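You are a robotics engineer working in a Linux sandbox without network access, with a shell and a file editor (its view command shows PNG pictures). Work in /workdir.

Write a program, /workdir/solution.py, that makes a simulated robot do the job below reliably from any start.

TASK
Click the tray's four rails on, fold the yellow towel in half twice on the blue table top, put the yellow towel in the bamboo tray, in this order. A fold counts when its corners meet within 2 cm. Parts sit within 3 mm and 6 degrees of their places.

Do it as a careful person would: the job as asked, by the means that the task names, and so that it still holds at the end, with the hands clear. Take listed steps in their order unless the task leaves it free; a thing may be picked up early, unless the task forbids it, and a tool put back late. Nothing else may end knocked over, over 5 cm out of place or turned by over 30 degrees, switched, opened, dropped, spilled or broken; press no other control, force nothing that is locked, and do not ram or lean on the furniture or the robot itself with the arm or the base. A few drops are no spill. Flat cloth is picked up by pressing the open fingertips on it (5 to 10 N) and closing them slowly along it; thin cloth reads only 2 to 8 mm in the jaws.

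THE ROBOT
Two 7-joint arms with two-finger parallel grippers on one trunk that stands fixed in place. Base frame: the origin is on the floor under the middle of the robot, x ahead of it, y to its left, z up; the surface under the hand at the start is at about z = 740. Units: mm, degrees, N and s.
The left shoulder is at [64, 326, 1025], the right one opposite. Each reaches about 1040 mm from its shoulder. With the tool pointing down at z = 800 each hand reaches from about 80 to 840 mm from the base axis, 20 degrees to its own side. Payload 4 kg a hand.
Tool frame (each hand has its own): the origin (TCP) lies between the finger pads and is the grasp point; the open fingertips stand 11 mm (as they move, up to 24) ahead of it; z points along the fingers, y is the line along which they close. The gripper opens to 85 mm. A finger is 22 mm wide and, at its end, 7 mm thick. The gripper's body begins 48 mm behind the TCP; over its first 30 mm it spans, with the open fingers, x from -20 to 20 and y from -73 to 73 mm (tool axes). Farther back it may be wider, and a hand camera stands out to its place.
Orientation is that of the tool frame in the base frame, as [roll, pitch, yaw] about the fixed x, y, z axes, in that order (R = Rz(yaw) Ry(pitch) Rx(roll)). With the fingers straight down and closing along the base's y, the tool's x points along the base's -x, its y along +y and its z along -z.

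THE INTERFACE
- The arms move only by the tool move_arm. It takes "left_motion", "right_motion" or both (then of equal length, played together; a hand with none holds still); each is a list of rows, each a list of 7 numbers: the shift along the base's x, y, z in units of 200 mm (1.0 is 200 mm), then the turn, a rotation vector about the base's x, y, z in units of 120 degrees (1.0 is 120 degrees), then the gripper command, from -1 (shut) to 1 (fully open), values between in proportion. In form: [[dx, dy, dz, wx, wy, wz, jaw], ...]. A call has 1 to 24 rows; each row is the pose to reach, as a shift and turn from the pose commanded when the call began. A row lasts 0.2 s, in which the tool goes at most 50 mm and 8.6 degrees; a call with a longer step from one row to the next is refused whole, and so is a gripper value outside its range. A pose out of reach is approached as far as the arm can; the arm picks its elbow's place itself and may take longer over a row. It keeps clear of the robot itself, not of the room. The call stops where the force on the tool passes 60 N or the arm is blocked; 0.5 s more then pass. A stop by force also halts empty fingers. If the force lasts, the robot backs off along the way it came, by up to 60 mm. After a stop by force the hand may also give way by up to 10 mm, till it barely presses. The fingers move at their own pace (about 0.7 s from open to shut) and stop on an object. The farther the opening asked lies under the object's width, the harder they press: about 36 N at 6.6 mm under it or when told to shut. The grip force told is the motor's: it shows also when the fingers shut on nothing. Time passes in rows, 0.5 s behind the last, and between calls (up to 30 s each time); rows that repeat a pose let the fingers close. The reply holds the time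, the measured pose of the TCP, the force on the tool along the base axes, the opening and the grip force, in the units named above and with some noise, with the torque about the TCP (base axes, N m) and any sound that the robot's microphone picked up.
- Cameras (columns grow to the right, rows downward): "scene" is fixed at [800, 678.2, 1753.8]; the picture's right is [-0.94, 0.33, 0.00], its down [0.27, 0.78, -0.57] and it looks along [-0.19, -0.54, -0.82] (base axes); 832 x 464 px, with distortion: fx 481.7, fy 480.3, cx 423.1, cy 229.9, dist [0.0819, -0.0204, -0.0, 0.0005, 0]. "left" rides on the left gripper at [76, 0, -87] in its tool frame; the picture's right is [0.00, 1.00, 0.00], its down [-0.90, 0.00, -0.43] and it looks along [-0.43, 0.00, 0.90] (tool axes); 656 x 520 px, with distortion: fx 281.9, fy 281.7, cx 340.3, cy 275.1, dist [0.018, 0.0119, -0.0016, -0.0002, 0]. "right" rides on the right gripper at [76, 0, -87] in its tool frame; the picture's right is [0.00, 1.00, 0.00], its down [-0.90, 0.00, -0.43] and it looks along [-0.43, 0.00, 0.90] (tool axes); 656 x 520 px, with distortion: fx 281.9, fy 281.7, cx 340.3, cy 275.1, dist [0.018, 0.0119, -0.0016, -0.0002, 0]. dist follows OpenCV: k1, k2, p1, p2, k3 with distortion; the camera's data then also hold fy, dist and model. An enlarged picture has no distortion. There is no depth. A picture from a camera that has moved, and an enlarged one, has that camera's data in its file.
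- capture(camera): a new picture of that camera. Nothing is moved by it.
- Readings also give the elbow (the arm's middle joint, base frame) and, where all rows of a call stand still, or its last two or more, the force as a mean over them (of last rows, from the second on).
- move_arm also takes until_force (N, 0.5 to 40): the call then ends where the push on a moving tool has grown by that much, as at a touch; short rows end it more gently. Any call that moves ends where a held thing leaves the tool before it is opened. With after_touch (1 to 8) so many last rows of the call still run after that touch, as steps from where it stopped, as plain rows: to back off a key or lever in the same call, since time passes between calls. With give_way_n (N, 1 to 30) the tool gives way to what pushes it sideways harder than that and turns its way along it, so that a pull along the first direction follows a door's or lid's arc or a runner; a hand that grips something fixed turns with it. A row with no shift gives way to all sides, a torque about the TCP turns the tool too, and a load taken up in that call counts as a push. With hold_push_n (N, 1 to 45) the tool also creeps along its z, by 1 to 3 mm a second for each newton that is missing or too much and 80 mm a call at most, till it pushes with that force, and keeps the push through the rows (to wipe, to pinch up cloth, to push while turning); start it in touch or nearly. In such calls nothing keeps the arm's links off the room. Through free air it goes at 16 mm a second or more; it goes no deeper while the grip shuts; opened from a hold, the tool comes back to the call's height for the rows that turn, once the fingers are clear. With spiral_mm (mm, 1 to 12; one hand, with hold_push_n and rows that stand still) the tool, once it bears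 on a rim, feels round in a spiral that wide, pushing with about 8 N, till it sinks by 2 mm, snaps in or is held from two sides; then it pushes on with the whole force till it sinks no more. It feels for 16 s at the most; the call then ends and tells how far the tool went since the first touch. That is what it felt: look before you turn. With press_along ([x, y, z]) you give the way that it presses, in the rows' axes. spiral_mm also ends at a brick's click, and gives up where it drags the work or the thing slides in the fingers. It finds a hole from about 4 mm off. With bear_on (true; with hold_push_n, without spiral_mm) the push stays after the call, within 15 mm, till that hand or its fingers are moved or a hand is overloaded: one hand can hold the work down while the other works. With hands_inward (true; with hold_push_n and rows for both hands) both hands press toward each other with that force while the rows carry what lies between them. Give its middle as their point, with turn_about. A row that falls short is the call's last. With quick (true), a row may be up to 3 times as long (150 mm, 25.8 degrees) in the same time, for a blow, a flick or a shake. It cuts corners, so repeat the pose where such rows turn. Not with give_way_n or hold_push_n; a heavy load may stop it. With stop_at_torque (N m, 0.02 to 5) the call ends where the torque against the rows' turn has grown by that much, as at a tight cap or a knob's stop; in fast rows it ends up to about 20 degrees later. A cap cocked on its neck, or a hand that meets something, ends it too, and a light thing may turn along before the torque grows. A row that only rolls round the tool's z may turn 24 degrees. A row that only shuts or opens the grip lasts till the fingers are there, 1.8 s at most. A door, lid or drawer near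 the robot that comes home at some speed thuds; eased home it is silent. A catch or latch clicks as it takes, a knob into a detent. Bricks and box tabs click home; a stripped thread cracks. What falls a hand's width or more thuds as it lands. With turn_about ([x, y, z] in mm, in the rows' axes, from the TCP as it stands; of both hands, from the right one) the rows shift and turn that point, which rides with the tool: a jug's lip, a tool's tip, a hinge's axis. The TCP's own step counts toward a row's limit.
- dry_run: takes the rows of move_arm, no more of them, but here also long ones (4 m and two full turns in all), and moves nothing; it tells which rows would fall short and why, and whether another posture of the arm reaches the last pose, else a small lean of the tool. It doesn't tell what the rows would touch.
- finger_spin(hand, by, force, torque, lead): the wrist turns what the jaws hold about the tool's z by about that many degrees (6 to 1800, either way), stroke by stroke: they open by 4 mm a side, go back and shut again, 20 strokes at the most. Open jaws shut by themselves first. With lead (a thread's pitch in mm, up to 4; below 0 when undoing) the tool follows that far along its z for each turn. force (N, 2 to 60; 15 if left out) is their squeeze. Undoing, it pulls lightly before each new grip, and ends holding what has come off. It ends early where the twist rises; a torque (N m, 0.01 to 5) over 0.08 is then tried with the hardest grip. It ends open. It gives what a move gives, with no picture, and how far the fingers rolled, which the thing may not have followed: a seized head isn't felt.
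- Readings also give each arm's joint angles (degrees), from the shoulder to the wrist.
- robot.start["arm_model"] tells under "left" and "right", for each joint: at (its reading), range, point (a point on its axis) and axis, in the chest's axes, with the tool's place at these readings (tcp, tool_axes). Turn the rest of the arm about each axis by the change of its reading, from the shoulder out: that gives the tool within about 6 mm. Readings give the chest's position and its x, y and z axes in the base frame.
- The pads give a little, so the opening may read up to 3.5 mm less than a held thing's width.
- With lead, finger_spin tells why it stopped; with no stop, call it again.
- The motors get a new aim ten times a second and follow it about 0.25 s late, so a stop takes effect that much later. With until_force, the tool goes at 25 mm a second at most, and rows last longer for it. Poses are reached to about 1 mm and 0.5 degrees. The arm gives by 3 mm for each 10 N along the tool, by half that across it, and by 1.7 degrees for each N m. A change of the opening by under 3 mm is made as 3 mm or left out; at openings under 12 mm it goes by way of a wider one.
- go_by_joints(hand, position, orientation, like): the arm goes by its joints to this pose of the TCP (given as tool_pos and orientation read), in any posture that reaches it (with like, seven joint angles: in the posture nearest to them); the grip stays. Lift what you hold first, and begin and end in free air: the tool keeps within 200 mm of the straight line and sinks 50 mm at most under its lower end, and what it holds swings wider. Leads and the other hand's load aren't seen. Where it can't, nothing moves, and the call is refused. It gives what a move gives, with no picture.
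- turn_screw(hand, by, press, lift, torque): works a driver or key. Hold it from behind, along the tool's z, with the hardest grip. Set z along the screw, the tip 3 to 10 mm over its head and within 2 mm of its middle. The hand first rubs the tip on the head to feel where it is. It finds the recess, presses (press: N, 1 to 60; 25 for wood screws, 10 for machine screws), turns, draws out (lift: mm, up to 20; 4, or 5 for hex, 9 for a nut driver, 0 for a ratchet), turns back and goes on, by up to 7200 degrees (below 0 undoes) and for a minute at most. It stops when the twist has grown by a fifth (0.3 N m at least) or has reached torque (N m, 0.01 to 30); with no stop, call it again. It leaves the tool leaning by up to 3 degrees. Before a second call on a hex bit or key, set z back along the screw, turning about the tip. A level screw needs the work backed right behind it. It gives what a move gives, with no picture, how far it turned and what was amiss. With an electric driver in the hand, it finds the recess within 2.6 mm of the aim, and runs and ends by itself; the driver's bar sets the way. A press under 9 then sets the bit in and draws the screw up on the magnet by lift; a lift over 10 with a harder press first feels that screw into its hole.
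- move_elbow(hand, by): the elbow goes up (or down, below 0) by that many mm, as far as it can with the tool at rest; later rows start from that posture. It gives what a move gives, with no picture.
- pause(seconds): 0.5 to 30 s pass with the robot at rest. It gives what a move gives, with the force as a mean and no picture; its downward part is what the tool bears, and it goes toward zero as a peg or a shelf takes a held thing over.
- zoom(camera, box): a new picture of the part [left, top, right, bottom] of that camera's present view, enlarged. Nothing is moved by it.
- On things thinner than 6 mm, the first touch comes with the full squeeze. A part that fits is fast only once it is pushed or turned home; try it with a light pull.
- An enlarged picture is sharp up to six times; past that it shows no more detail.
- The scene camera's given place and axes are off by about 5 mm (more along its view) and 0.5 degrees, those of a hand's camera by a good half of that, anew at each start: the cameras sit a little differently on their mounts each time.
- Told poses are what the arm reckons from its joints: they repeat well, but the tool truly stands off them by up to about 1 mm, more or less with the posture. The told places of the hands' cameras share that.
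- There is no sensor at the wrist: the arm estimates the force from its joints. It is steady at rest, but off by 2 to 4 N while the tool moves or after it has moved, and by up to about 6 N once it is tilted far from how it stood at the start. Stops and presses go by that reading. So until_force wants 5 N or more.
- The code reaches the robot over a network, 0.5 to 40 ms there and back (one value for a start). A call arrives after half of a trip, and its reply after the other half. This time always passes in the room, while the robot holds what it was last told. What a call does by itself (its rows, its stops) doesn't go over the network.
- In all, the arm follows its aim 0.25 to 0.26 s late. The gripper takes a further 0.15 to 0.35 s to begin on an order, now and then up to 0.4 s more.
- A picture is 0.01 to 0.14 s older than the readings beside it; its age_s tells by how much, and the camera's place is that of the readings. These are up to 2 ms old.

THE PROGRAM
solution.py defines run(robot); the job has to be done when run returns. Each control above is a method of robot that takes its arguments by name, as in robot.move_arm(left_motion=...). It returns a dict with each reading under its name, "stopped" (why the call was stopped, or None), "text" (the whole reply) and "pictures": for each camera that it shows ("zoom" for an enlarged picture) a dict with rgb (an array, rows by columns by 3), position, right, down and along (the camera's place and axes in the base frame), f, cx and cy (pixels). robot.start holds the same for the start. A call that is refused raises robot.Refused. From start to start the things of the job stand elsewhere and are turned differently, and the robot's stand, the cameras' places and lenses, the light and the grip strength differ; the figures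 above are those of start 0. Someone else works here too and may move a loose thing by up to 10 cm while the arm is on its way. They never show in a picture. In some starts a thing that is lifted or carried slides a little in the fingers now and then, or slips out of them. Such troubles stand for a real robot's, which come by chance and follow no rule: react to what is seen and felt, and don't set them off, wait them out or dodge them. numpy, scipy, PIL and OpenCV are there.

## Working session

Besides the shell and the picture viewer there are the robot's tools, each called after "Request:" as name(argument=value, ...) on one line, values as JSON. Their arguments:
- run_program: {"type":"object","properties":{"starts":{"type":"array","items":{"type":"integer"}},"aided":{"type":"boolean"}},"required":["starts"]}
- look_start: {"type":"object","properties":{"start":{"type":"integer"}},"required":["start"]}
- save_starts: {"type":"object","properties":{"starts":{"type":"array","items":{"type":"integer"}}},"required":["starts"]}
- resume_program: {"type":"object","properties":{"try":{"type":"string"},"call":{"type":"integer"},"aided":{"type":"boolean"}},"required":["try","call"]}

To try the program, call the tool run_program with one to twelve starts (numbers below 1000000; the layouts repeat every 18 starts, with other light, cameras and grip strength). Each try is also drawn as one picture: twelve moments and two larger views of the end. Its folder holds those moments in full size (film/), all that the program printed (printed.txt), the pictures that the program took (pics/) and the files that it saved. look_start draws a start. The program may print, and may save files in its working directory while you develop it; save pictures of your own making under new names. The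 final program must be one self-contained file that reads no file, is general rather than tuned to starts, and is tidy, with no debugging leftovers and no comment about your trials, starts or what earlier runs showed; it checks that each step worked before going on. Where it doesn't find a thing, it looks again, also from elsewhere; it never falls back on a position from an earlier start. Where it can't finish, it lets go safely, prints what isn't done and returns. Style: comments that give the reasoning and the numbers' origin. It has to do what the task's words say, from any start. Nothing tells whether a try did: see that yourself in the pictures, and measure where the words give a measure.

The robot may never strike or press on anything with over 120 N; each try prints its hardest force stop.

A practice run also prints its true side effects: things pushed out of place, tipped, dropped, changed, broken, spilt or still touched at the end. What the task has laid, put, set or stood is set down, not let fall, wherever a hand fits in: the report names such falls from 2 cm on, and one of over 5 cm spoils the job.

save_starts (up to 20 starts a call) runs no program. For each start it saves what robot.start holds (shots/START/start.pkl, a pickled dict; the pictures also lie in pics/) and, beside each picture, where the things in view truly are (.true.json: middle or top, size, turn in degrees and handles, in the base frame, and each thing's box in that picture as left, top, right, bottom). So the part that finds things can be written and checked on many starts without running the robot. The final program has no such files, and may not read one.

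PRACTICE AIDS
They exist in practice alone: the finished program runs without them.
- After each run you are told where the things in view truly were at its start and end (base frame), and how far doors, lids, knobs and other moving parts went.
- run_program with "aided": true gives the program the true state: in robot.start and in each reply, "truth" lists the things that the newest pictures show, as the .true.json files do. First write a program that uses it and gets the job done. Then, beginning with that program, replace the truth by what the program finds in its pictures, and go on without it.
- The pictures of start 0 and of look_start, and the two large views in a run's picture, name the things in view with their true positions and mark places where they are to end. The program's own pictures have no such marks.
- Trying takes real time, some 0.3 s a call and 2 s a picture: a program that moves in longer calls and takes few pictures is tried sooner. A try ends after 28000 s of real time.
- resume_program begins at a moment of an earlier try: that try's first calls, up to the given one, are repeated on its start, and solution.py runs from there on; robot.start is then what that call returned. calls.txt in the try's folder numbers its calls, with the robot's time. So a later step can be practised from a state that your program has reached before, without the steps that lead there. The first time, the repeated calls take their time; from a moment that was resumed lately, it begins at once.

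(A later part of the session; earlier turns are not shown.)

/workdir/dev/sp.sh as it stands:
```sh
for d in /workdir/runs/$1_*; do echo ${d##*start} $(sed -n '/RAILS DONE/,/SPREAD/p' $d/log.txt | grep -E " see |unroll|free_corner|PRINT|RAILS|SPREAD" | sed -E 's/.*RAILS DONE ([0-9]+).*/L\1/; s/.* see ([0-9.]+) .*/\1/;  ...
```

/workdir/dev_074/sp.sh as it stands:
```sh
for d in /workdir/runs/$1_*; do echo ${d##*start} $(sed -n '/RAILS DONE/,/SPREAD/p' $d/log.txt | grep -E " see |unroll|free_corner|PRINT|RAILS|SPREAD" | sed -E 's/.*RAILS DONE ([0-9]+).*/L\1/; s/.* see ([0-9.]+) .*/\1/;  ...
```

```bash
cd /workdir; sh dev/sp.sh 076; python3 dev/an4.py 076 | cut -c1-170
```

```text
162 L0 0.23 0.37 0.51 0.79 0.84 T 0.83 U2 0.80 0.77 0.85 T 0.81 U3 0.66 0.85 0.90 T 0.87 U3 0.70 0.95 0.94 T 0.87 U1 0.65 0.91 0.95 U0 0.78 !
163 L0 0.23 0.46 0.59 0.78 0.91 0.93 T 0.87 U2 0.86 0.92 U3 0.77 1.00 S
164 L0 0.22 0.50 0.82 0.98 1.00 S
165 L0 0.23 0.51 0.71 0.97 0.99 T 0.94 U3 0.79 1.00 S
166 L0 0.21 0.41 0.62 0.80 0.97 0.98 U1 0.78 0.97 1.01 U0 0.80 0.90 1.00 S
167 L0 0.25 0.49 0.67 0.72 0.71 0.79 0.87 T 0.89 0.95 U1 0.80 1.00 S
168 L0 0.23 0.46 0.71 0.87 0.92 T 0.88 U3 0.78 0.96 0.96 U1 0.71 0.96 0.96 U3 0.75 0.98 1.00 T 0.91 U2 0.74 1.01 1.00 U0 0.66 1.00 S
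169 L0 0.23 0.44 0.71 0.83 0.93 0.97 U3 0.83 1.01 S
170 L0 0.22 0.52 0.77 0.89 0.90 T 0.87 U3 0.65 0.87 0.95 T 0.93 U2 0.77 0.99 0.99 U0 0.65 0.99 S
172 L0 0.23 0.50 0.93 0.97 U3 0.74 1.00 S
173 L0 0.22 0.53 0.98 S
174 L0 0.23 0.48 0.67 0.86 0.99 S
start162  0 {}
  ! se the towel would not lie flat. Not done: fold the towel twice; put the towel in the tray
start163  0 {}
   473s] SPREAD [446.  313.6 455.5 313.5] [5.6 4.2 5.1 5.6] 1.60
  F1 (0.88 0.00)  (-2.00 -2.00)
     P1 (  9  16) P2 ( 19   6) [319.4 227.8 326.3 225.5] [ 3.  13.6 13.6  4.2] 1.05 misfit 13.6
  ir P1 (  8  20) P2 ( 12   8) [315.3 225.8 325.1 224.6] [ 2.4 10.1 10.1  3.1] 3.23 misfit 10.1 top  768 758 w7.50 85.3 w4.80 2.00 w4.80 2.40
  FOLD2  MAX 24  P2t (  8  -1) P1t (  5  20) P1b ( -8  17)  [161.  231.7 163.8 234.1] [4.5 4.2 7.9 7.9] 0.47 misfit w7.50 7.50
  STOWED MAX 30  P2t (  8  -9) P1t ( -4  19) P1b ( -7   7)  [236.1 148.7 218.3 173.8] [17.9  7.5  6.8 17.9] [ 451.4
  ! [507 695s] PRINT The rails are on, and the folded towel lies in the tray.
start164  0 {}
   368s] SPREAD [452.8 316.7 444.3 309.8] [3.  9.  9.  6.9] 0.26
  F1 (0.88 0.00)  (5.00 -2.00) (0.89 -3.50)  (-4.00 -2.00) (0.87 -2.50)  (-2.00 -2.00)
     P1 ( 23   4) P2 ( 23   8) [323.9 231.  320.7 222.8] [ 3.5 12.2 12.2  4. ] 11.3 misfit 14.1
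  REOPEN
  ! [334 447s] PRINT Trying again, because a corner of the towel is not where it should be
  ir P1 (  0  15) P2 ( 17   6) [324.  229.1 320.9 223. ] [4.  9.6 9.6 4.3] 6.66 misfit 10.1 top  769 760 w6.50 85.3 w2.90 8.60 w2.90 3.20
  FOLD2  MAX 78  P2t ( 54  56) P1t (  4   3) P1b (  3  -1)  [152.  237.1 167.9 226. ] [3.5 8.8 8.8 5.3] 4.40 misfit w8.60 8.30
  STOWED MAX 26  P2t ( 13  23) P1t ( -3  14) P1b (  4   1)  [226.7 146.4 216.1 164.3] [3.6 5.2 4.3 5. ] [ 489.7 -28
  ! [457 603s] PRINT The rails are on, and the folded towel lies in the tray.
start165  0 {}
   403s] SPREAD [450.  315.3 448.4 311. ] [4.8 5.7 5.7 4.3] 2.04
  F1 (0.88 0.00)  (19.0 6.00) (0.95 -6.50)  (-1.00 4.00) (0.96 -4.00)  (-1.00 3.00)
     P1 ( 26   7) P2 ( 31   0) [327.3 227.1 320.9 227.1] [4.  6.9 6.3 3.6] 2.36 misfit 10.3
  ir P1 (  3   3) P2 (  7   2) [322.4 228.3 321.9 227.5] [3.  3.5 3.5 3. ] 1.84 misfit 8.62 top  758 750 w8.50 85.1 w4.40 1.50 w4.40 4.40
  FOLD2  MAX 211  P2t (174 -17) P1t ( 78 171) P1b ( -5  12)  [152.7 255.6 184.  257.2] [12.7 30.1 25.6 21.5] 25.5 mi
  ! se the towel would not lie flat. Not done: fold the towel twice; put the towel in the tray
start166  0 {}
   541s] SPREAD [452.6 316.9 447.  313.4] [14.6 14.6  5.3  5. ] 2.98
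  F1 (0.88 0.00)  (-2.00 -12.0) (0.84 -5.00)  (-1.00 2.00)
     P1 ( -5   5) P2 ( 51 -10) [320.  226.9 322.7 219.8] [ 3.7 11.2 11.2  6.9] 3.91 misfit 11.2
  ir P1 (-10   4) P2 ( 37  -5) [320.7 222.4 319.4 228.1] [2.6 3.7 6.4 6.4] 4.83 misfit 8.21 top  771 756 w8.40 84.9 w5.90 2.80 w5.90 0.00
  ! [517 683s] PRINT Trying again, because the fingers did not get the corner
  FOLD2  MAX 279  P2t ( 11 -36) P1t (-214 -176) P1b (-208 -185)  [227.  262.9 229.4 325.6] [ 4.1 22.4 22.4 11.3] 43.1 mi
  REOPEN
  ! [538 714s] PRINT Trying again, because a corner of the towel is not where it should be
  FOLD2  MAX 296  P2t ( 10 -36) P1t (-252 -155) P1b (-240 -174)  [226.3 283.6 225.5 324.7] [ 5.8 25.7 25.7 13.4] 24.1 mi
  !  again, because stopped in row 8 (right hand): the arm was blocked (hand on the other arm)
  FOLD2  MAX 297  P2t (  5 -35) P1t (-255 -151) P1b (-244 -170)  [233.2 287.2 220.9 321.1] [14.4 24.7 24.7  7.4] 22.1 mi
  REOPEN
  ! [578 764s] PRINT Trying again, because a corner of the towel is not where it should be
  FOLD2  MAX 303  P2t (  6 -36) P1t (-272 -133) P1b (-244 -169)  [232.1 293.3 223.2 321.8] [13.3 18.  18.   8.1] 13.9 mi
  !  again, because stopped in row 7 (right hand): the arm was blocked (hand on the other arm)
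  FOLD2  MAX 301  P2t (  6 -35) P1t (-279 -114) P1b (-249 -167)  [232.3 293.5 225.5 320.9] [13.9 13.9  9.5  4.7] 7.52 mi
  REOPEN
  ! [622 813s] PRINT Trying again, because a corner of the towel is not where it should be
  FOLD2  MAX 302  P2t (  8 -36) P1t (-281 -112) P1b (-249 -167)  [189.  293.4 211.9 334.2] [13.4 13.4 12.1 12.1] 27.1 mi
  REOPEN
  ! ain, because stopped in row 3 (left hand): the arm was blocked (hand on something outside)
  FOLD2  MAX 302  P2t ( 10 -33) P1t (-287 -87) P1b (-260 -152)  [112.8 312.1 152.9 317.2] [15.8 15.8 17.8  5.4] 4.90 mi
  ! se the towel would not lie flat. Not done: fold the towel twice; put the towel in the tray
start167  0 {}
   460s] SPREAD [452.3 315.7 439.4 313.8] [3.3 4.7 4.7 4.7] 1.18
  F1 (0.88 0.00)  (1.00 1.00)
     P1 ( 37  10) P2 ( 18   7) [320.4 230.5 323.9 223.4] [ 3.2 13.4 13.4  4.6] 12.4 misfit 13.4
  ir P1 ( -3  11) P2 ( 12   9) [319.1 228.5 329.7 224.7] [ 4.9 11.5 11.5  4.9] 6.47 misfit 13.7 top  770 756 w7.50 85.3 w4.10 2.00 w4.10 0.00
  ! [433 592s] PRINT Trying again, because the fingers did not get the corner
  FOLD2  MAX 318  P2t ( 13  -8) P1t (-230 -150) P1b (-260 -171)  [229.4 284.7 226.4 321.5] [10.5 16.3 24.4 15.6] 45.2 mi
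  !  again, because stopped in row 7 (right hand): the arm was blocked (hand on the other arm)
  FOLD2  MAX 317  P2t ( 10  -4) P1t (-234 -143) P1b (-265 -163)  [224.1 281.3 229.4 320.3] [ 8.2 18.7 24.5 14.1] 36.7 mi
  REOPEN
  ! [473 641s] PRINT Trying again, because a corner of the towel is not where it should be
  FOLD2  MAX 318  P2t ( 10  -4) P1t (-238 -144) P1b (-268 -159)  [226.9 277.9 223.  321.6] [10.4 11.9 29.2 15.1] 41.5 mi
  ! ol passed its limit at 60 N (the readings are from after the stop) (hand on the other arm)
  FOLD2  MAX 318  P2t ( 10  -4) P1t (-238 -144) P1b (-268 -159)  [227.3 278.8 223.4 322.9] [ 9.2 13.  29.4 14.4] 39.7 mi
  REOPEN
  ! [506 677s] PRINT Trying again, because a corner of the towel is not where it should be
  FOLD2  MAX 319  P2t ( 10  -5) P1t (-244 -144) P1b (-270 -157)  [227.4 279.  224.1 322.3] [11.6 11.6 31.3 16.2] 44.0 mi
  !  again, because stopped in row 7 (right hand): the arm was blocked (hand on the other arm)
  FOLD2  MAX 318  P2t (  8   0) P1t (-243 -154) P1b (-263 -167)  [226.6 280.7 232.7 321.8] [ 9.  17.9 27.7 13.6] 36.2 mi
  REOPEN
  ! [547 730s] PRINT Trying again, because a corner of the towel is not where it should be
  FOLD2  MAX 318  P2t (  8   0) P1t (-243 -150) P1b (-267 -161)  [192.3 286.  203.5 319. ] [ 9.7 18.3 25.5  6.5] 34.9 mi
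  REOPEN
  ! ain, because stopped in row 3 (left hand): the arm was blocked (hand on something outside)
  FOLD2  MAX 321  P2t (  7   1) P1t (-248 -155) P1b (-272 -158)  [130.7 319.9 120.8 319.7] [12.3 28.6 28.6 14. ] 2.75 mi
  ! se the towel would not lie flat. Not done: fold the towel twice; put the towel in the tray
start168  0 {}
   706s] SPREAD [452.8 316.8 452.5 302.2] [6.8 3.4 3.7 3.9] 0.42
  F1 (0.88 0.00)  (4.00 -1.00) (0.89 -2.50)  (-4.00 1.00) (0.88 0.00)  (-2.00 0.00)
     P1 (  8   5) P2 ( 12   2) [323.6 228.6 319.5 225. ] [5.3 7.8 7.8 5.3] 4.13 misfit 9.26
  ir P1 ( -3  10) P2 (  8   6) [321.2 226.5 321.9 228.1] [4.4 8.  8.  4.4] 1.08 misfit 8.22 top  756 751 w8.50 85.1 w7.20 2.30
  FOLD2  MAX 55  P2t ( 13  -8) P1t ( 48  25) P1b ( -3   3)  [158.  236.6 173.5 228.2] [3.1 8.9 8.9 8.4] 1.39 misfit w5.90 7.20
  STOWED MAX 58  P2t ( 19  -5) P1t (-13  40) P1b (-10  18)  [237.2 152.2 220.  182.8] [24.5  5.3  4.2 24.5] [ 466. 
  ! [709 944s] PRINT The rails are on, and the folded towel lies in the tray.
start169  0 {}
   453s] SPREAD [452.8 313.5 453.1 312.8] [2.7 4.3 4.  3.1] 4.19
  F1 (0.88 0.00)  (12.0 3.00) (0.92 -4.50)  (2.00 0.00)
     P1 ( 11   8) P2 ( 16   4) [321.5 226.9 321.1 226.7] [3.3 9.  8.2 3.7] 6.66 misfit 9.01
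  ir P1 ( -1   9) P2 (  7   8) [318.6 225.5 323.8 226.2] [1.9 8.  8.  3.2] 2.74 misfit 8.03 top  764 751 w9.20 85.2 w8.40 1.90 w8.40 1.60
  FOLD2  MAX 245  P2t ( 76  65) P1t (155 189) P1b ( 12   5)  [179.3 228.8 156.7 224.2] [21.2 33.   4.   6.2] 15.7 mi
  ! se the towel would not lie flat. Not done: fold the towel twice; put the towel in the tray
start170  0 {}
   571s] SPREAD [457.4 311.6 448.  303.3] [3.1 4.2 8.9 3. ] 6.04
  F1 (0.88 0.00)  (3.00 2.00)
     P1 ( 14  10) P2 ( 21  -2) [322.7 230.4 319.1 222.8] [3.  7.7 7.7 6.8] 1.36 misfit 12.9
  ir P1 ( 23  10) P2 ( 11   3) [318.6 229.8 320.9 222.3] [4.  5.9 5.9 4. ] 3.96 misfit 11.6 top  769 758 w6.50 85.2 w4.00 1.60 w3.70 1.90
  ! [572 760s] PRINT Trying again, because the towel does not lie down smoothly
  FOLD2  MAX 261  P2t (159 -25) P1t (178 190) P1b ( 48  41)  [204.9 242.  220.1 303.3] [19.  66.1 66.1 21. ] 76.5 mi
  REOPEN
  ! [594 789s] PRINT Trying again, because a corner of the towel is not where it should be
  FOLD2  MAX 272  P2t (160 -15) P1t (193 192) P1b ( 49  42)  [197.3 245.6 218.7 303.6] [15.7 64.6 64.6 19.3] 72.0 mi
  REOPEN
  ! [616 811s] PRINT Trying again, because a corner of the towel is not where it should be
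  FOLD2  MAX 273  P2t (160 -14) P1t (194 192) P1b ( 49  42)  [197.8 247.8 220.7 302.6] [14.2 66.7 66.7 18.8] 74.0 mi
  REOPEN
  ! [638 834s] PRINT Trying again, because a corner of the towel is not where it should be
  FOLD2  MAX 273  P2t (160 -17) P1t (197 189) P1b ( 49  41)  [189.4 242.5 267.6 309.6] [ 7.7 62.5 74.7 74.7] 27.9 mi
  ! se the towel would not lie flat. Not done: fold the towel twice; put the towel in the tray
start172  0 {}
   341s] SPREAD [450.9 310.9 448.3 315.2] [4.8 5.8 5.  5. ] 3.25
  F1 (0.88 0.00)  (-1.00 -1.00)
     P1 (  5  16) P2 ( 10  -6) [322.8 229.4 312.9 226.8] [4.5 5.1 5.1 4.5] 2.16 misfit 10.7
  ir P1 (  2  -1) P2 (  8  -2) [316.2 226.5 322.9 223.7] [2.3 4.7 4.7 3.8] 3.66 misfit 6.86 top  762 753 w6.70 85.1 w6.40 2.40
  FOLD2  MAX 33  P2t (  8   6) P1t ( 31   9) P1b ( -1   9)  [160.6 235.2 166.9 229.9] [ 3.1 12.  12.   5.7] 4.89 mi w8.80 6.40
  STOWED MAX 36  P2t (  4   8) P1t (-11  33) P1b (-11  19)  [235.2 153.5 215.1 171.9] [11.   7.5  4.8 20.3] [ 452.2
  ! [401 546s] PRINT The rails are on, and the folded towel lies in the tray.
start173  0 {}
   285s] SPREAD [449.3 304.1 446.3 310. ] [4.8 3.2 4.5 4.8] 6.92
  F1 (0.88 0.00)  (-2.00 -6.00) (0.86 -2.00)  (-6.00 -4.00) (0.83 -1.00)  (-6.00 -4.00)
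     P1 ( 34  13) P2 (  6   0) [319.5 224.7 317.2 224.3] [4.6 9.7 9.7 4.6] 3.11 misfit 9.67
  REOPEN
  ! [257 365s] PRINT Trying again, because a corner of the towel is not where it should be
  ir P1 ( 37  21) P2 (  6   0) [321.3 224.8 318.5 222.2] [3.8 9.6 9.6 3.8] 1.83 misfit 9.65 top  771 769 w4.30 85.0 w3.90 2.00 w3.90 2.00
  FOLD2  MAX 263  P2t (145  50) P1t (193 177) P1b ( 11  11)  [174.8 226.  155.7 234.7] [23.4 34.1  3.1 14.4] 9.42 mi
  ! se the towel would not lie flat. Not done: fold the towel twice; put the towel in the tray
start174  0 {}
   384s] SPREAD [448.6 311.7 442.7 312.2] [4.1 4.5 4.7 4.2] 18.8
  F1 (0.88 0.00)  (5.00 -6.00) (0.88 -5.50)  (3.00 4.00) (0.90 -5.00)  (-3.00 -11.0)
     P1 ( 43   2) P2 (  7   2) [321.4 218.5 325.2 209.7] [ 2.5 11.  11.   3.1] 9.42 misfit 28.6
  ir P1 ( 11   1) P2 (  5   2) [324.9 218.2 323.9 210.9] [3.2 7.6 5.8 3.2] 1.58 misfit 26.3 top  780 773
  REOPEN
  ! [357 490s] PRINT Trying again, because a corner of the towel is not where it should be
  F1 (0.88 0.00)  (5.00 -6.00) (0.88 -5.50)  (3.00 4.00) (0.90 -5.00)  (-3.00 -11.0)
     P1 ( -5   7) P2 ( -5  -3) [321.  223.6 324.2 211. ] [2.6 4.4 4.3 4.3] 1.74 misfit 26.0
  ir P1 (-27  12) P2 ( -6   2) [320.2 229.6 325.8 206.8] [ 2.8  5.5 29.1  2.9] 10.6 misfit 34.4 top  758 758
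  REOPEN
  ! [413 555s] PRINT Trying again, because a corner of the towel is not where it should be
  F1 (0.88 0.00)  (5.00 -6.00) (0.88 -5.50)  (3.00 4.00) (0.90 -5.00)  (-3.00 -11.0)
     P1 (-26  11) P2 ( -6   3) [322.1 229.9 323.1 207.4] [ 2.9  3.4 24.3  2.9] 1.26 misfit 33.1
  ir P1 (-27   6) P2 ( -7   5) [315.4 228.  326.6 233.9] [3.1 8.5 8.1 8.1] 1.42 misfit 19.8 top  758 757 w5.10 85.3 w2.40 2.40
  FOLD2  MAX 33  P2t ( -1  14) P1t (  7   7) P1b ( 26  -4)  [165.3 238.8 175.7 226.4] [10.2  6.3  5.3  5.6] 3.18 mi w4.80 6.80
  STOWED MAX 29  P2t (  2   1) P1t (  3  12) P1b ( 28  -2)  [218.9 172.8 229.9 164. ] [4.  7.  4.5 9.2] [ 458.3 -27
  ! [554 750s] PRINT The rails are on, and the folded towel lies in the tray.
```

```bash
cd /workdir; ls; ls dev runs | head -150; wc -l dev/*.py
```

```text
dev
dev_071
dev_073
dev_074
pics
runs
shots
solution.py
start0
dev:
an1.py
an2.py
an3.py
an4.py
an5.py
an6.py
b.sh
chk.py
crop.py
cx.py
d24.py
dbg.py
ds.py
e1.py
e2.py
e3.py
e4.py
ed.py
ex.py
foldwork.py
force.py
hooks.py
layouts.pkl
ld.py
lib.py
m1.py
m2.py
m3.py
main.py
mont.py
off.py
offl.py
old
ortho.py
pic.py
q.sh
queue
r1.py
r2.py
rails.py
railwork.py
rows.py
s.sh
sp.sh
sum.sh
t1.py
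t10.py
t11.py
t2.py
t3.py
t4.py
t5.py
t6.py
t7.py
t8.py
t9.py
t_inhand.py
t_inhand2.py
t_rails.py
t_roll.py
t_roll2.py
towel.py
towelwork.py
tray.py
v.sh
var.py
x1.py
x2.py
x3.py
x4.py
x5.py
x6.py
x7.py
x8.py
x9.py
xq.py

runs:
002_start0
003_start0
004_start0
005_start12
005_start16
006_start0
007_start0
008_start0
009_start0
010_start0
011_start0
012_start0
013_start0
014_start0
015_start0
016_start0
017_start0
018_start0
019_start0
020_start0
021_start0
022_start0
023_start1
023_start2
023_start3
023_start4
023_start5
023_start6
024_start22
024_start25
024_start26
024_start27
024_start28
024_start29
024_start30
024_start31
024_start32
024_start33
024_start34
024_start35
025_start18
025_start20
025_start24
025_start25
025_start27
025_start28
025_start30
025_start31
025_start34
025_start35
026_start18
027_start34
028_start18
028_start20
028_start24
028_start25
028_start27
028_start28
028_start30
028_start31
028_start34
028_start35
029_start19
029_start21
029_start22
029_start23
029_start25
029_start26
029_start28
029_start29
029_start30
    18 dev/an1.py
    10 dev/an2.py
    18 dev/an3.py
    28 dev/an4.py
    19 dev/an5.py
    24 dev/an6.py
    14 dev/chk.py
    11 dev/crop.py
    59 dev/cx.py
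     2 dev/d24.py
    67 dev/dbg.py
    15 dev/ds.py
    48 dev/e1.py
    25 dev/e2.py
    91 dev/e3.py
    40 dev/e4.py
     4 dev/ed.py
   110 dev/ex.py
   304 dev/foldwork.py
    11 dev/force.py
    67 dev/hooks.py
    10 dev/ld.py
   410 dev/lib.py
    10 dev/m1.py
     5 dev/m2.py
    14 dev/m3.py
    85 dev/main.py
    13 dev/mont.py
    13 dev/off.py
    29 dev/offl.py
     8 dev/ortho.py
     6 dev/pic.py
     9 dev/r1.py
    19 dev/r2.py
   154 dev/rails.py
   372 dev/railwork.py
    10 dev/rows.py
     8 dev/t1.py
     9 dev/t10.py
    11 dev/t11.py
     9 dev/t2.py
    26 dev/t3.py
    10 dev/t4.py
     7 dev/t5.py
    18 dev/t6.py
     5 dev/t7.py
    12 dev/t8.py
     8 dev/t9.py
    16 dev/t_inhand.py
     3 dev/t_inhand2.py
    19 dev/t_rails.py
    28 dev/t_roll.py
    12 dev/t_roll2.py
   103 dev/towel.py
   230 dev/towelwork.py
    91 dev/tray.py
     2 dev/var.py
     9 dev/x1.py
    18 dev/x2.py
    18 dev/x3.py
    25 dev/x4.py
    24 dev/x5.py
    20 dev/x6.py
    26 dev/x7.py
    19 dev/x8.py
     8 dev/x9.py
    11 dev/xq.py
  2957 total
```

```bash
cd /workdir; cat dev/foldwork.py dev/main.py
```

```text
# ---------------------------------------------------------------- holding the towel by an edge

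# How a hand holds an edge: its fingertips lie depth behind that edge and inset within the side edge.
# turn is its heading less that of the line from the right hand to the left; lean is how it lets go.
Hold = namedtuple("Hold", "depth inset turn lean")
PINCH = 42.0            # so much cloth buckles up between the jaws; less is too stiff
BITE, NIP = 26.0, 18.0  # a corner held flat: the fingertips' depth, and their inset
SLANT = 65.0            # the held edge's heading in the second fold, at which the leaning right hand stays in reach


def find_corner(bench, view, guess, outward):
    """The corner of the cloth, within 50 mm of guess, that points in that direction."""
    level = grid(guess, angle(outward), (70, 50), TABLE_Z + 2, 1.0)
    reddish = (view.sample(level, view.red) > 0.22) & view.shows(level) & (bench.inside(level) > 3)
    labels, count = ndimage.label(ndimage.binary_opening(reddish, disc(1)))
    # Seen at a flat angle against the window the dye is pale, but still yellower than bamboo.
    dye = np.bincount(labels[view.sample(level, view.yellow - view.red) > 0.24], minlength=count + 2)[1:]
    points = level[labels == 1 + dye.argmax()][:, :2]
    reach = (points - guess) @ unit(outward)
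    if dye.max() < 200 or reach.max() > 66:
        raise Mishap("a corner of the towel is not where it should be")
    # The middle of the outermost 4 mm of a right-angled corner lies 3 mm behind its point.
    return points[reach > reach.max() - 4].mean(0) + 3 * unit(outward)


def find_crease(view, guess, ahead):
    """How far beyond guess the cloth ends in that direction."""
    level = grid(guess, angle(ahead), (60, 15), TABLE_Z + 6, 1.0)
    blue = (view.sample(level, view.red) < 0.22) & view.shows(level)
    return float(np.median(np.where(blue.any(0), blue.argmax(0), 120))) - 60


def pinch_edge(bench, holds, corners, heading, inward, lean=2.5, depth=PINCH, span=PINCH + 12):
    """One finger pins the cloth, the other stands just off its edge and sweeps that up against the first.
    The jaws lean a little, so that the outer finger surely reaches the top."""
    def astride(corners):
        tips = {h: corners[h] + depth * inward - SIDE[h] * holds[h].inset * way(heading) for h in holds}
        return {h: finger_pose(reaching(h, at(tips[h], TABLE_Z + 8), heading + holds[h].turn, lean * inward, span), -inward)
                for h in holds}

    hover(bench, astride(corners), 70)
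    seen = {h: find_corner(bench, bench.look(h), corners[h], SIDE[h] * way(heading) - inward) for h in holds}
    if max(dist(seen[h], corners[h]) for h in holds) > 25:
        raise Mishap("the towel has been moved")
    bench.move(**astride(seen))
    bench.move(**{h: bench.q[h] for h in holds}, rest=6, hold_push_n=12)
    bench.move(**{h: [changed(bench.q[h], opening=w, shift=at(inward, 0) * (bench.q[h][6] - w) / 2)
                      for w in np.linspace(bench.q[h][6] - 4, 0, 11)] for h in holds}, rest=2, hold_push_n=12)
    if min(bench.width(h) for h in holds) < 0.7:
        raise Mishap("the fingers missed the cloth")
    return seen


def scoop(bench, corner, heading, inward):
    """The right hand goes under the edge beside the left, which holds it up, runs along it and takes the
    corner flat between the pads. A pinch there would curl the corner and shift its layers. Returns where it lay."""
    def jaws(far, depth, opening, rise=0.0):
        # At 58 degrees the open knuckles just clear the top; the lower finger is 7 mm thick.
        tip = at(corner + far * along + depth * inward, TABLE_Z + 7 + rise)
        return finger_pose(tip_pose(tip, heading - 180, 58 * inward, opening), inward)

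    along = way(heading)
    # The edge may sag to the top within 90 mm of the left hand; at 58 it hangs clear.
    entry = (tip_of(bench.q["left"])[:2] - corner) @ along - 58
    high = 150 * (bench.q["right"][2] > 850)
    bench.move(right=[jaws(entry - 32, -35, 70, high), jaws(entry - 32, -22, 70)])
    seen = find_corner(bench, bench.look("right"), corner + 15 * along, -along - inward)
    dbg_seen(bench, corner, seen)
    bench.move(right=jaws(entry, -22, 70))
    bench.move(right=jaws(entry, PINCH, 70), step=8)
    dbg_mark(bench, "entered")
    # The lift has swung the corner outward, by 8 mm as a rule; the finger pushes half of that back.
    corner = seen - inward * ((seen - corner) @ inward - 8) / 2
    bench.move(right=jaws(NIP, BITE, 50), step=8)
    bench.move(right=[jaws(NIP, BITE, w) for w in (40, 30, 22, 14, 6, 0)], rest=2)
    dbg_mark(bench, "scooped", 0)
    return corner


def take_side(bench, corner, crease, inward, holds):
    """Take a side of the folded towel: the left hand pinches it near the crease, where the layers can't
    shift, and lifts it; the right hand scoops the loose end. Two layers laid flat read 2.2 to 2.5 mm."""
    along, pinch = unit(crease - corner), {"left": holds["left"]}
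    crease = pinch_edge(bench, pinch, {"left": crease - 8 * along}, angle(along), inward)["left"]
    down = bench.q["left"].copy()
    for rise, least, most in ((72, 2.0, 2.75), (90, 1.4, 6.0)):
        carry(bench, [{"left": changed(down, shift=at(-rise / 9 * along, rise))}], 12)
        held = scoop(bench, corner, angle(along), inward)
        if least < bench.width("right") < most:
            return {"left": crease, "right": held}
        q = finger_pose(changed(bench.q["right"], opening=50), inward)
        bench.move(right=[q, changed(q, shift=at(-65 * inward, 0))], step=10)
    release(bench, pinch, {"left": changed(down, shift=8 * UP)}, -inward)
    raise Mishap("the fingers did not get the corner")


def holding(holds, corners, heading, ahead, place, share=1.0):
    """The hands in the upright planes that run ahead from these corners. place(hand) tells how far and
    how high; share is the part of its last lean that a hand has by then."""
    station = {}
    for hand, hold in holds.items():
        far, high = place(hand)
        spot = corners[hand] - SIDE[hand] * hold.inset * way(heading) + far * ahead
        station[hand] = reaching(hand, at(spot, TABLE_Z + high), heading + hold.turn, share * hold.lean * ahead, 0)
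    return station


def ends(middle, heading, width):
    return {h: middle + SIDE[h] * way(heading) * width / 2 for h in HANDS}


def hang_up(bench, holds, corners, heading, inward, goal, turn, height, least=0.35):
    """Peel the cloth off the top by its held edge, and swing it round until that edge stands so high
    over the goal with that heading. The hands keep their distance."""
    sense = np.sign(inward @ across(way(heading)))
    start = (corners["left"] + corners["right"]) / 2
    width = dist(*(tip_of(bench.q[h]) for h in HANDS)) + sum(hold.inset for hold in holds.values())
    stations = []
    for done, rise in ((0.0, 0.12), (0.3, 0.4), (0.6, 0.7), (0.85, 1.0), (1.0, 1.0)):
        turned = heading + done * (turn - heading)
        middle = start + done * (goal - start) + inward * (35 + 0.35 * height * rise) * (1 - done)
        stations.append(holding(holds, ends(middle, turned, width), turned, sense * across(way(turned)),
                                lambda h: (0.0, rise * (height - holds[h].depth)), 1 - (1 - least) * (0.15 + 0.85 * done)))
    carry(bench, stations, 20)
    bench.move(**stations[-1], rest=8)      # till it has stopped swinging
    return ends(goal, turn, width)


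def release(bench, holds, poses, outward, wide=44.0):
    """Open so that the held edge springs flat, with the finger still that could drag it. A hand that
    has a finger under the cloth draws it out before it rises."""
    under = {h: holds[h].lean > 0 for h in holds}
    opened = {h: [finger_pose(changed(poses[h], opening=w), -outward if under[h] else outward)
                  for w in np.linspace(12, 24 if under[h] else wide, 4)] for h in holds}
    bench.move(**opened)
    dbg_mark(bench, "open")
    away = {h: [-(30 + 20 * (holds[h].lean > 45)) * axes(poses[h])[:, 2] * [1, 1, holds[h].lean < 45] + z * UP if under[h]
                else (z + 30) * UP for z in (0, 50)] for h in holds}
    bench.move(**{h: [reaching(h, tip_of(q[-1]) + shift, q[-1][3], q[-1][4:6], q[-1][6]) for shift in away[h]]
                  for h, q in opened.items()}, step=10)
    dbg_mark(bench, "off")


# ---------------------------------------------------------------- folding

class Fold:
    """Lay the lower part of the hanging cloth ahead from about these corners, and the upper part back
    on it. Turning an edge over would leave the held part tucked under; this way it keeps its face up."""

    def __init__(self, bench, holds, corners, heading, length):
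        self.bench, self.holds, self.corners, self.heading = bench, holds, corners, heading
        self.ahead = across(way(heading)) * (1 if heading < 80 else -1)
        self.shift = {h: 0.0 for h in HANDS}
        self.crease = length / 2 - 3       # the bend itself takes 6 mm
        self.top = {h: self.crease - holds[h].depth for h in HANDS}      # from there to the fingertips

    def go(self, place, share, step=15):
        corners = {h: self.corners[h] + self.shift[h] * way(self.heading) for h in HANDS}
        station = holding(self.holds, corners, self.heading, self.ahead, lambda h: place(h, self.top[h]), share)
        carry(self.bench, [station], step)
        return station

    def touch_down(self, brush, share):
        """The lower edge meets the top at a flat angle, so that it trails instead of stubbing. A corner
        that stubs all the same leaves a pleat and lies 40 mm askew, twice what is usual: then begin anew."""
        hung = self.corners
        for attempt in range(4):
            if attempt:
                self.corners = hung
                self.bench.move(**self.go(lambda h, top: (-brush, self.crease + top + 40), 0.35), rest=8)
            self.go(lambda h, top: (40 - brush, self.crease + top + 8), 0.35)
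            self.go(lambda h, top: (80, self.crease + top - 19), 0.35)
            self.lay_lower()
            try:
                self.find_corners(share)
            except Mishap:
                continue
            if abs((self.corners["left"] - self.corners["right"]) @ self.ahead) < 27 + 6 * attempt:
                return
        raise Mishap("the towel does not lie down smoothly")

    def lay_lower(self):
        """Going 45 mm beyond the crease draws the lower part taut."""
        self.go(lambda h, top: (self.crease + 45, top), 0.3)
        self.go(lambda h, top: (self.crease + 5, top - 2), 0.3)

    def find_corners(self, share):
        """Each hand goes by its own camera, whose error cancels between taking a corner and laying it.
        The hands keep their distance, though; the right takes that share of what the two then differ by."""
        side, width = way(self.heading), (self.corners["left"] - self.corners["right"]) @ way(self.heading)
        self.corners = {h: find_corner(self.bench, self.bench.look(h), self.corners[h], SIDE[h] * side - self.ahead)
                        for h in HANDS}
        dbg_corners(self.bench, self.corners)
        excess = side * (width - (self.corners["left"] - self.corners["right"]) @ side)
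        self.corners = {"left": self.corners["left"] + (1 - share) * excess, "right": self.corners["right"] - share * excess}

    def lay_upper(self, taut):
        """The crease rolls back while the upper part is drawn taut, and stays once that lies on the lower."""
        self.go(lambda h, top: (self.crease, 0) + taut * top * way(128), 0.6, 12)
        self.go(lambda h, top: (self.crease - 0.73 * top, 0.3 * top), 0.9, 12)

    def lower_lengths(self):
        inset = {h: -SIDE[h] * 35 * way(self.heading) for h in HANDS}
        return {h: self.crease + find_crease(self.bench.look(h), self.corners[h] + self.crease * self.ahead + inset[h], self.ahead)
                for h in HANDS}

    def set_down(self, short, high):
        return self.go(lambda h, top: (self.crease - top + short[h], high[h]), 1.0, 12)


def first_fold(bench, left, right):
    """Take the hem between these corners, and leave the towel with both hems toward the robot."""
    heading = angle(left - right)
    inward = -across(way(heading))
    holds = {h: Hold(PINCH - 4, 20.0, 0.0, 0.0) for h in HANDS}
    corners = pinch_edge(bench, holds, {"left": left, "right": right}, heading, inward)
    # The right hand needs 160 mm beside the tray for the second fold.
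    middle, ahead = np.array([near_x(bench) + 35, free_y(bench, TOWEL[1] + 130, 60) + 65]), way(0)
    bench.towel = middle + ahead * TOWEL[0] / 4
    corners = hang_up(bench, holds, corners, heading, inward, middle - 40 * ahead, 90, TOWEL[0] + 30)
    fold = Fold(bench, holds, {h: corners[h] + 40 * ahead for h in HANDS}, 90, TOWEL[0])
    fold.touch_down(40, 0.5)
    # The crease must lie half the length from the lower corners on both sides. A tauter upper part rolls
    # it back, and 2 mm of sideways pull turn it by 1 mm.
    taut, shift = 0.88, 0.0
    for attempt in range(3):
        if attempt:
            fold.go(lambda h, top: (fold.crease - 0.45 * top, 0.7 * top), 0.6)
            fold.shift = {h: 0.0 for h in HANDS}
            fold.lay_lower()
            fold.find_corners(0.5)
        fold.shift = {h: shift for h in HANDS}
        fold.lay_upper(taut)
        errors = {h: length - TOWEL[0] / 2 for h, length in fold.lower_lengths().items()}
        dbg_trial(bench, (taut, shift), list(errors.values()))
        if max(map(abs, errors.values())) <= 3:
            break
        taut = np.clip(taut + (errors["left"] + errors["right"]) / 2 / fold.top["left"], 0.75, 1.0)
        shift = np.clip(shift - (errors["left"] - errors["right"]) / 2, -20, 20)
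    # Set down short, the hem springs out flat as it is let go; laid to its full length it would curl under.
    fold.shift = {h: 6.0 for h in HANDS}
    release(bench, holds, fold.set_down({"left": 16, "right": 21}, {h: 35 for h in HANDS}), -ahead)


def second_fold(bench, shape):
    """Take the right side, and leave the towel with its corners away from the robot."""
    corner, crease = shape.side(3)
    heading = angle(crease - corner)
    inward, ahead = across(way(heading)), across(way(SLANT))
    holds = {"left": Hold(36.0, 26.0, 0.0, -5.0), "right": Hold(BITE, NIP + 7, -180.0, 58.0)}
    corners = take_side(bench, corner, crease, inward, holds)
    middle = np.array([near_x(bench) + 210, free_y(bench, 480, 30)])
    bench.towel = middle + ahead * TOWEL[1] / 4
    corners = hang_up(bench, holds, corners, heading, inward, middle - 90 * ahead, SLANT, TOWEL[1] + 30)
    fold = Fold(bench, holds, {h: corners[h] + 90 * ahead for h in HANDS}, SLANT, TOWEL[1])
    fold.touch_down(90, 0.0)
    fold.shift = {"left": 5.0, "right": 3.0}
    fold.lay_upper(0.9)
    dbg_trial(bench, 0.9, list(fold.lower_lengths().values()))
    # The finger that is drawn out from under the corner takes it 8 mm along.
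    release(bench, holds, fold.set_down({"left": 0, "right": 8}, {"left": 10, "right": 14}), -ahead)


def smooth(bench, cloth, shape):
    """The upper layer was laid slack. Stroke it out along both sides while the crease is held down, and
    then along its hem. The lower layer lies taut already, and stays."""
    far_right, far_left, near_left, near_right = shape.corners
    hem = unit(near_left - near_right)
    for crease, corner, inward in ((far_left, near_left, -22 * hem), (far_right, near_right, 22 * hem)):
        out = unit(corner - crease)
        slide(bench, cloth, [[crease + inward + 26 * out] * 2, [corner + inward - back * out for back in (40, 10)]], 6)
    slide(bench, cloth, [[corner - 20 * out - side * inset * hem for inset in (26, 18)]
                         for corner, side in ((near_left, 1), (near_right, -1))], 6)


def reopen(bench, cloth, shape):
    """Push the upper hem of a poor fold back by 90 mm, so that the lower one can be taken alone."""
    left, right = shape.side(2)
    ahead = -across(unit(left - right))
    slide(bench, cloth, [[corner + 45 * unit(other - corner) + depth * ahead for depth in (45, 135)]
                         for corner, other in ((left, right), (right, left))])


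def stow(bench, shape):
    """Carry the twice folded towel by its crease, where the layers can't shift, and draw it in over the
    tray's far rail. Let down on its end it would buckle; this way it trails and comes to lie flat."""
    left, right = shape.side(1)
    heading, turn = angle(left - right), 90 + wrap(bench.tray[2] - 90, 180)
    inward, ahead = -across(way(heading)), -across(way(turn))
    holds = {h: Hold(50.0, 26.0, 0.0, -12.0) for h in HANDS}
    # Four layers need a deeper pinch to buckle up.
    corners = pinch_edge(bench, holds, {"left": left, "right": right}, heading, inward, lean=4, depth=54, span=66)
    corners = hang_up(bench, holds, corners, heading, inward, shape.corners.mean(0), turn, 265)
    corners = ends(bench.tray[:2], turn, dist(*corners.values()))
    # 130 mm hang from the fingers, which go round the rail's top (106 ahead, 52 high) at about 85 mm.
    for far, high, share in ((167, 225, 0), (162, 165, 0), (118, 140, 0), (72, 123, 0.2), (42, 92, 0.4), (22, 55, 0.7),
                             (7, 28, 1), (-28, 20, 1)):
        down = holding(holds, corners, turn, ahead, lambda h: (far, high), share)
        carry(bench, [down], 15)
    dbg_mark(bench, "down", 0)
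    release(bench, holds, down, -ahead, 46)
    bench.towel = bench.tray[:2]


# ---------------------------------------------------------------- the job

ONCE = np.array([317.0, 224.0, 316.0, 224.0])       # the sides of the outline of a true first fold
TWICE = np.array([158.0, 234.0, 166.0, 226.0])      # and of a true second fold


def misfit(shape, sides, weights=1.0):
    """By about how much the corners of a fold miss each other, as far as its outline tells."""
    return max((np.abs(shape.lengths - sides) * weights).max(), shape.faults.max())


def fold_towel(bench):
    """Look how the towel lies, do the step that follows from that, and look again."""
    folds, smoothed, refolds = 0, False, 0
    for _ in range(16):
        try:
            if not folds:
                if tray_box(bench.tray)[:, 1].max() > -225:     # the open towel needs the middle of the top
                    locate_tray(bench)
                    drag_tray(bench, np.array([min(bench.tray[0], 600), -345, bench.tray[2] - wrap(bench.tray[2], 180)]))
                first_fold(bench, *spread(bench))
                folds, smoothed = 1, False
            cloth = see_towel(bench, 360)
            shape = cloth.shape(0)
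            dbg_fold(bench, cloth, folds, smoothed)
            # A layer that falls short lengthens the outline by only half as much.
            missed = misfit(shape, ONCE, [1, 2, 1, 2])
            if folds == 2 and misfit(cloth.shape(SLANT), TWICE) < 30:
                return
            if missed > 80:
                folds = 0
            elif not smoothed and missed < 40:
                smoothed = True
                smooth(bench, cloth, shape)
            elif missed > 14 + 4 * refolds:
                refolds, smoothed = refolds + 1, False
                reopen(bench, cloth, shape)
                first_fold(bench, *shape.side(2))
            else:
                folds, smoothed = 2, False
                second_fold(bench, shape)
        except Mishap as mishap:
            print("Trying again, because", mishap)
            let_go(bench)
    raise Stuck("its corners would not meet")


def put_in_tray(bench):
    """The tray is first drawn to where both hands reach across it."""
    place = (max(bench.table[0] - 184, 450), -290)
    for _ in range(4):
        try:
            locate_tray(bench)
            drag_tray(bench, np.array([*place, bench.tray[2] + wrap(90 - bench.tray[2], 180)]))
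            stow(bench, see_towel(bench, 300).shape(80))
        except Mishap as mishap:
            print("Trying again, because", mishap)
            let_go(bench)
        cloth = see_towel(bench, 300)
        dbg_stowed(bench, cloth)
        gaps = tray_gap(bench, cloth.outline)
        if gaps.max() < 5:
            return
        if gaps.min() < 1:      # a pinch would meet the rails
            raise Stuck("the towel hangs over a rail")
    raise Stuck("the towel could not be carried")


def run(robot):
    bench = Bench(robot)
    steps = [("click the four rails on", click_rails_on), ("fold the towel twice", fold_towel),
             ("put the towel in the tray", put_in_tray)]
    try:
        survey(bench)
        while steps:
            steps[0][1](bench)
            del steps[0]
        print("The rails are on, and the folded towel lies in the tray.")
    except (Mishap, Stuck) as trouble:
        print(f"Stopped, because {trouble}. Not done:", "; ".join(name for name, _ in steps))
        with suppress(Mishap):
            empty_hands(bench)
        let_go(bench)
```

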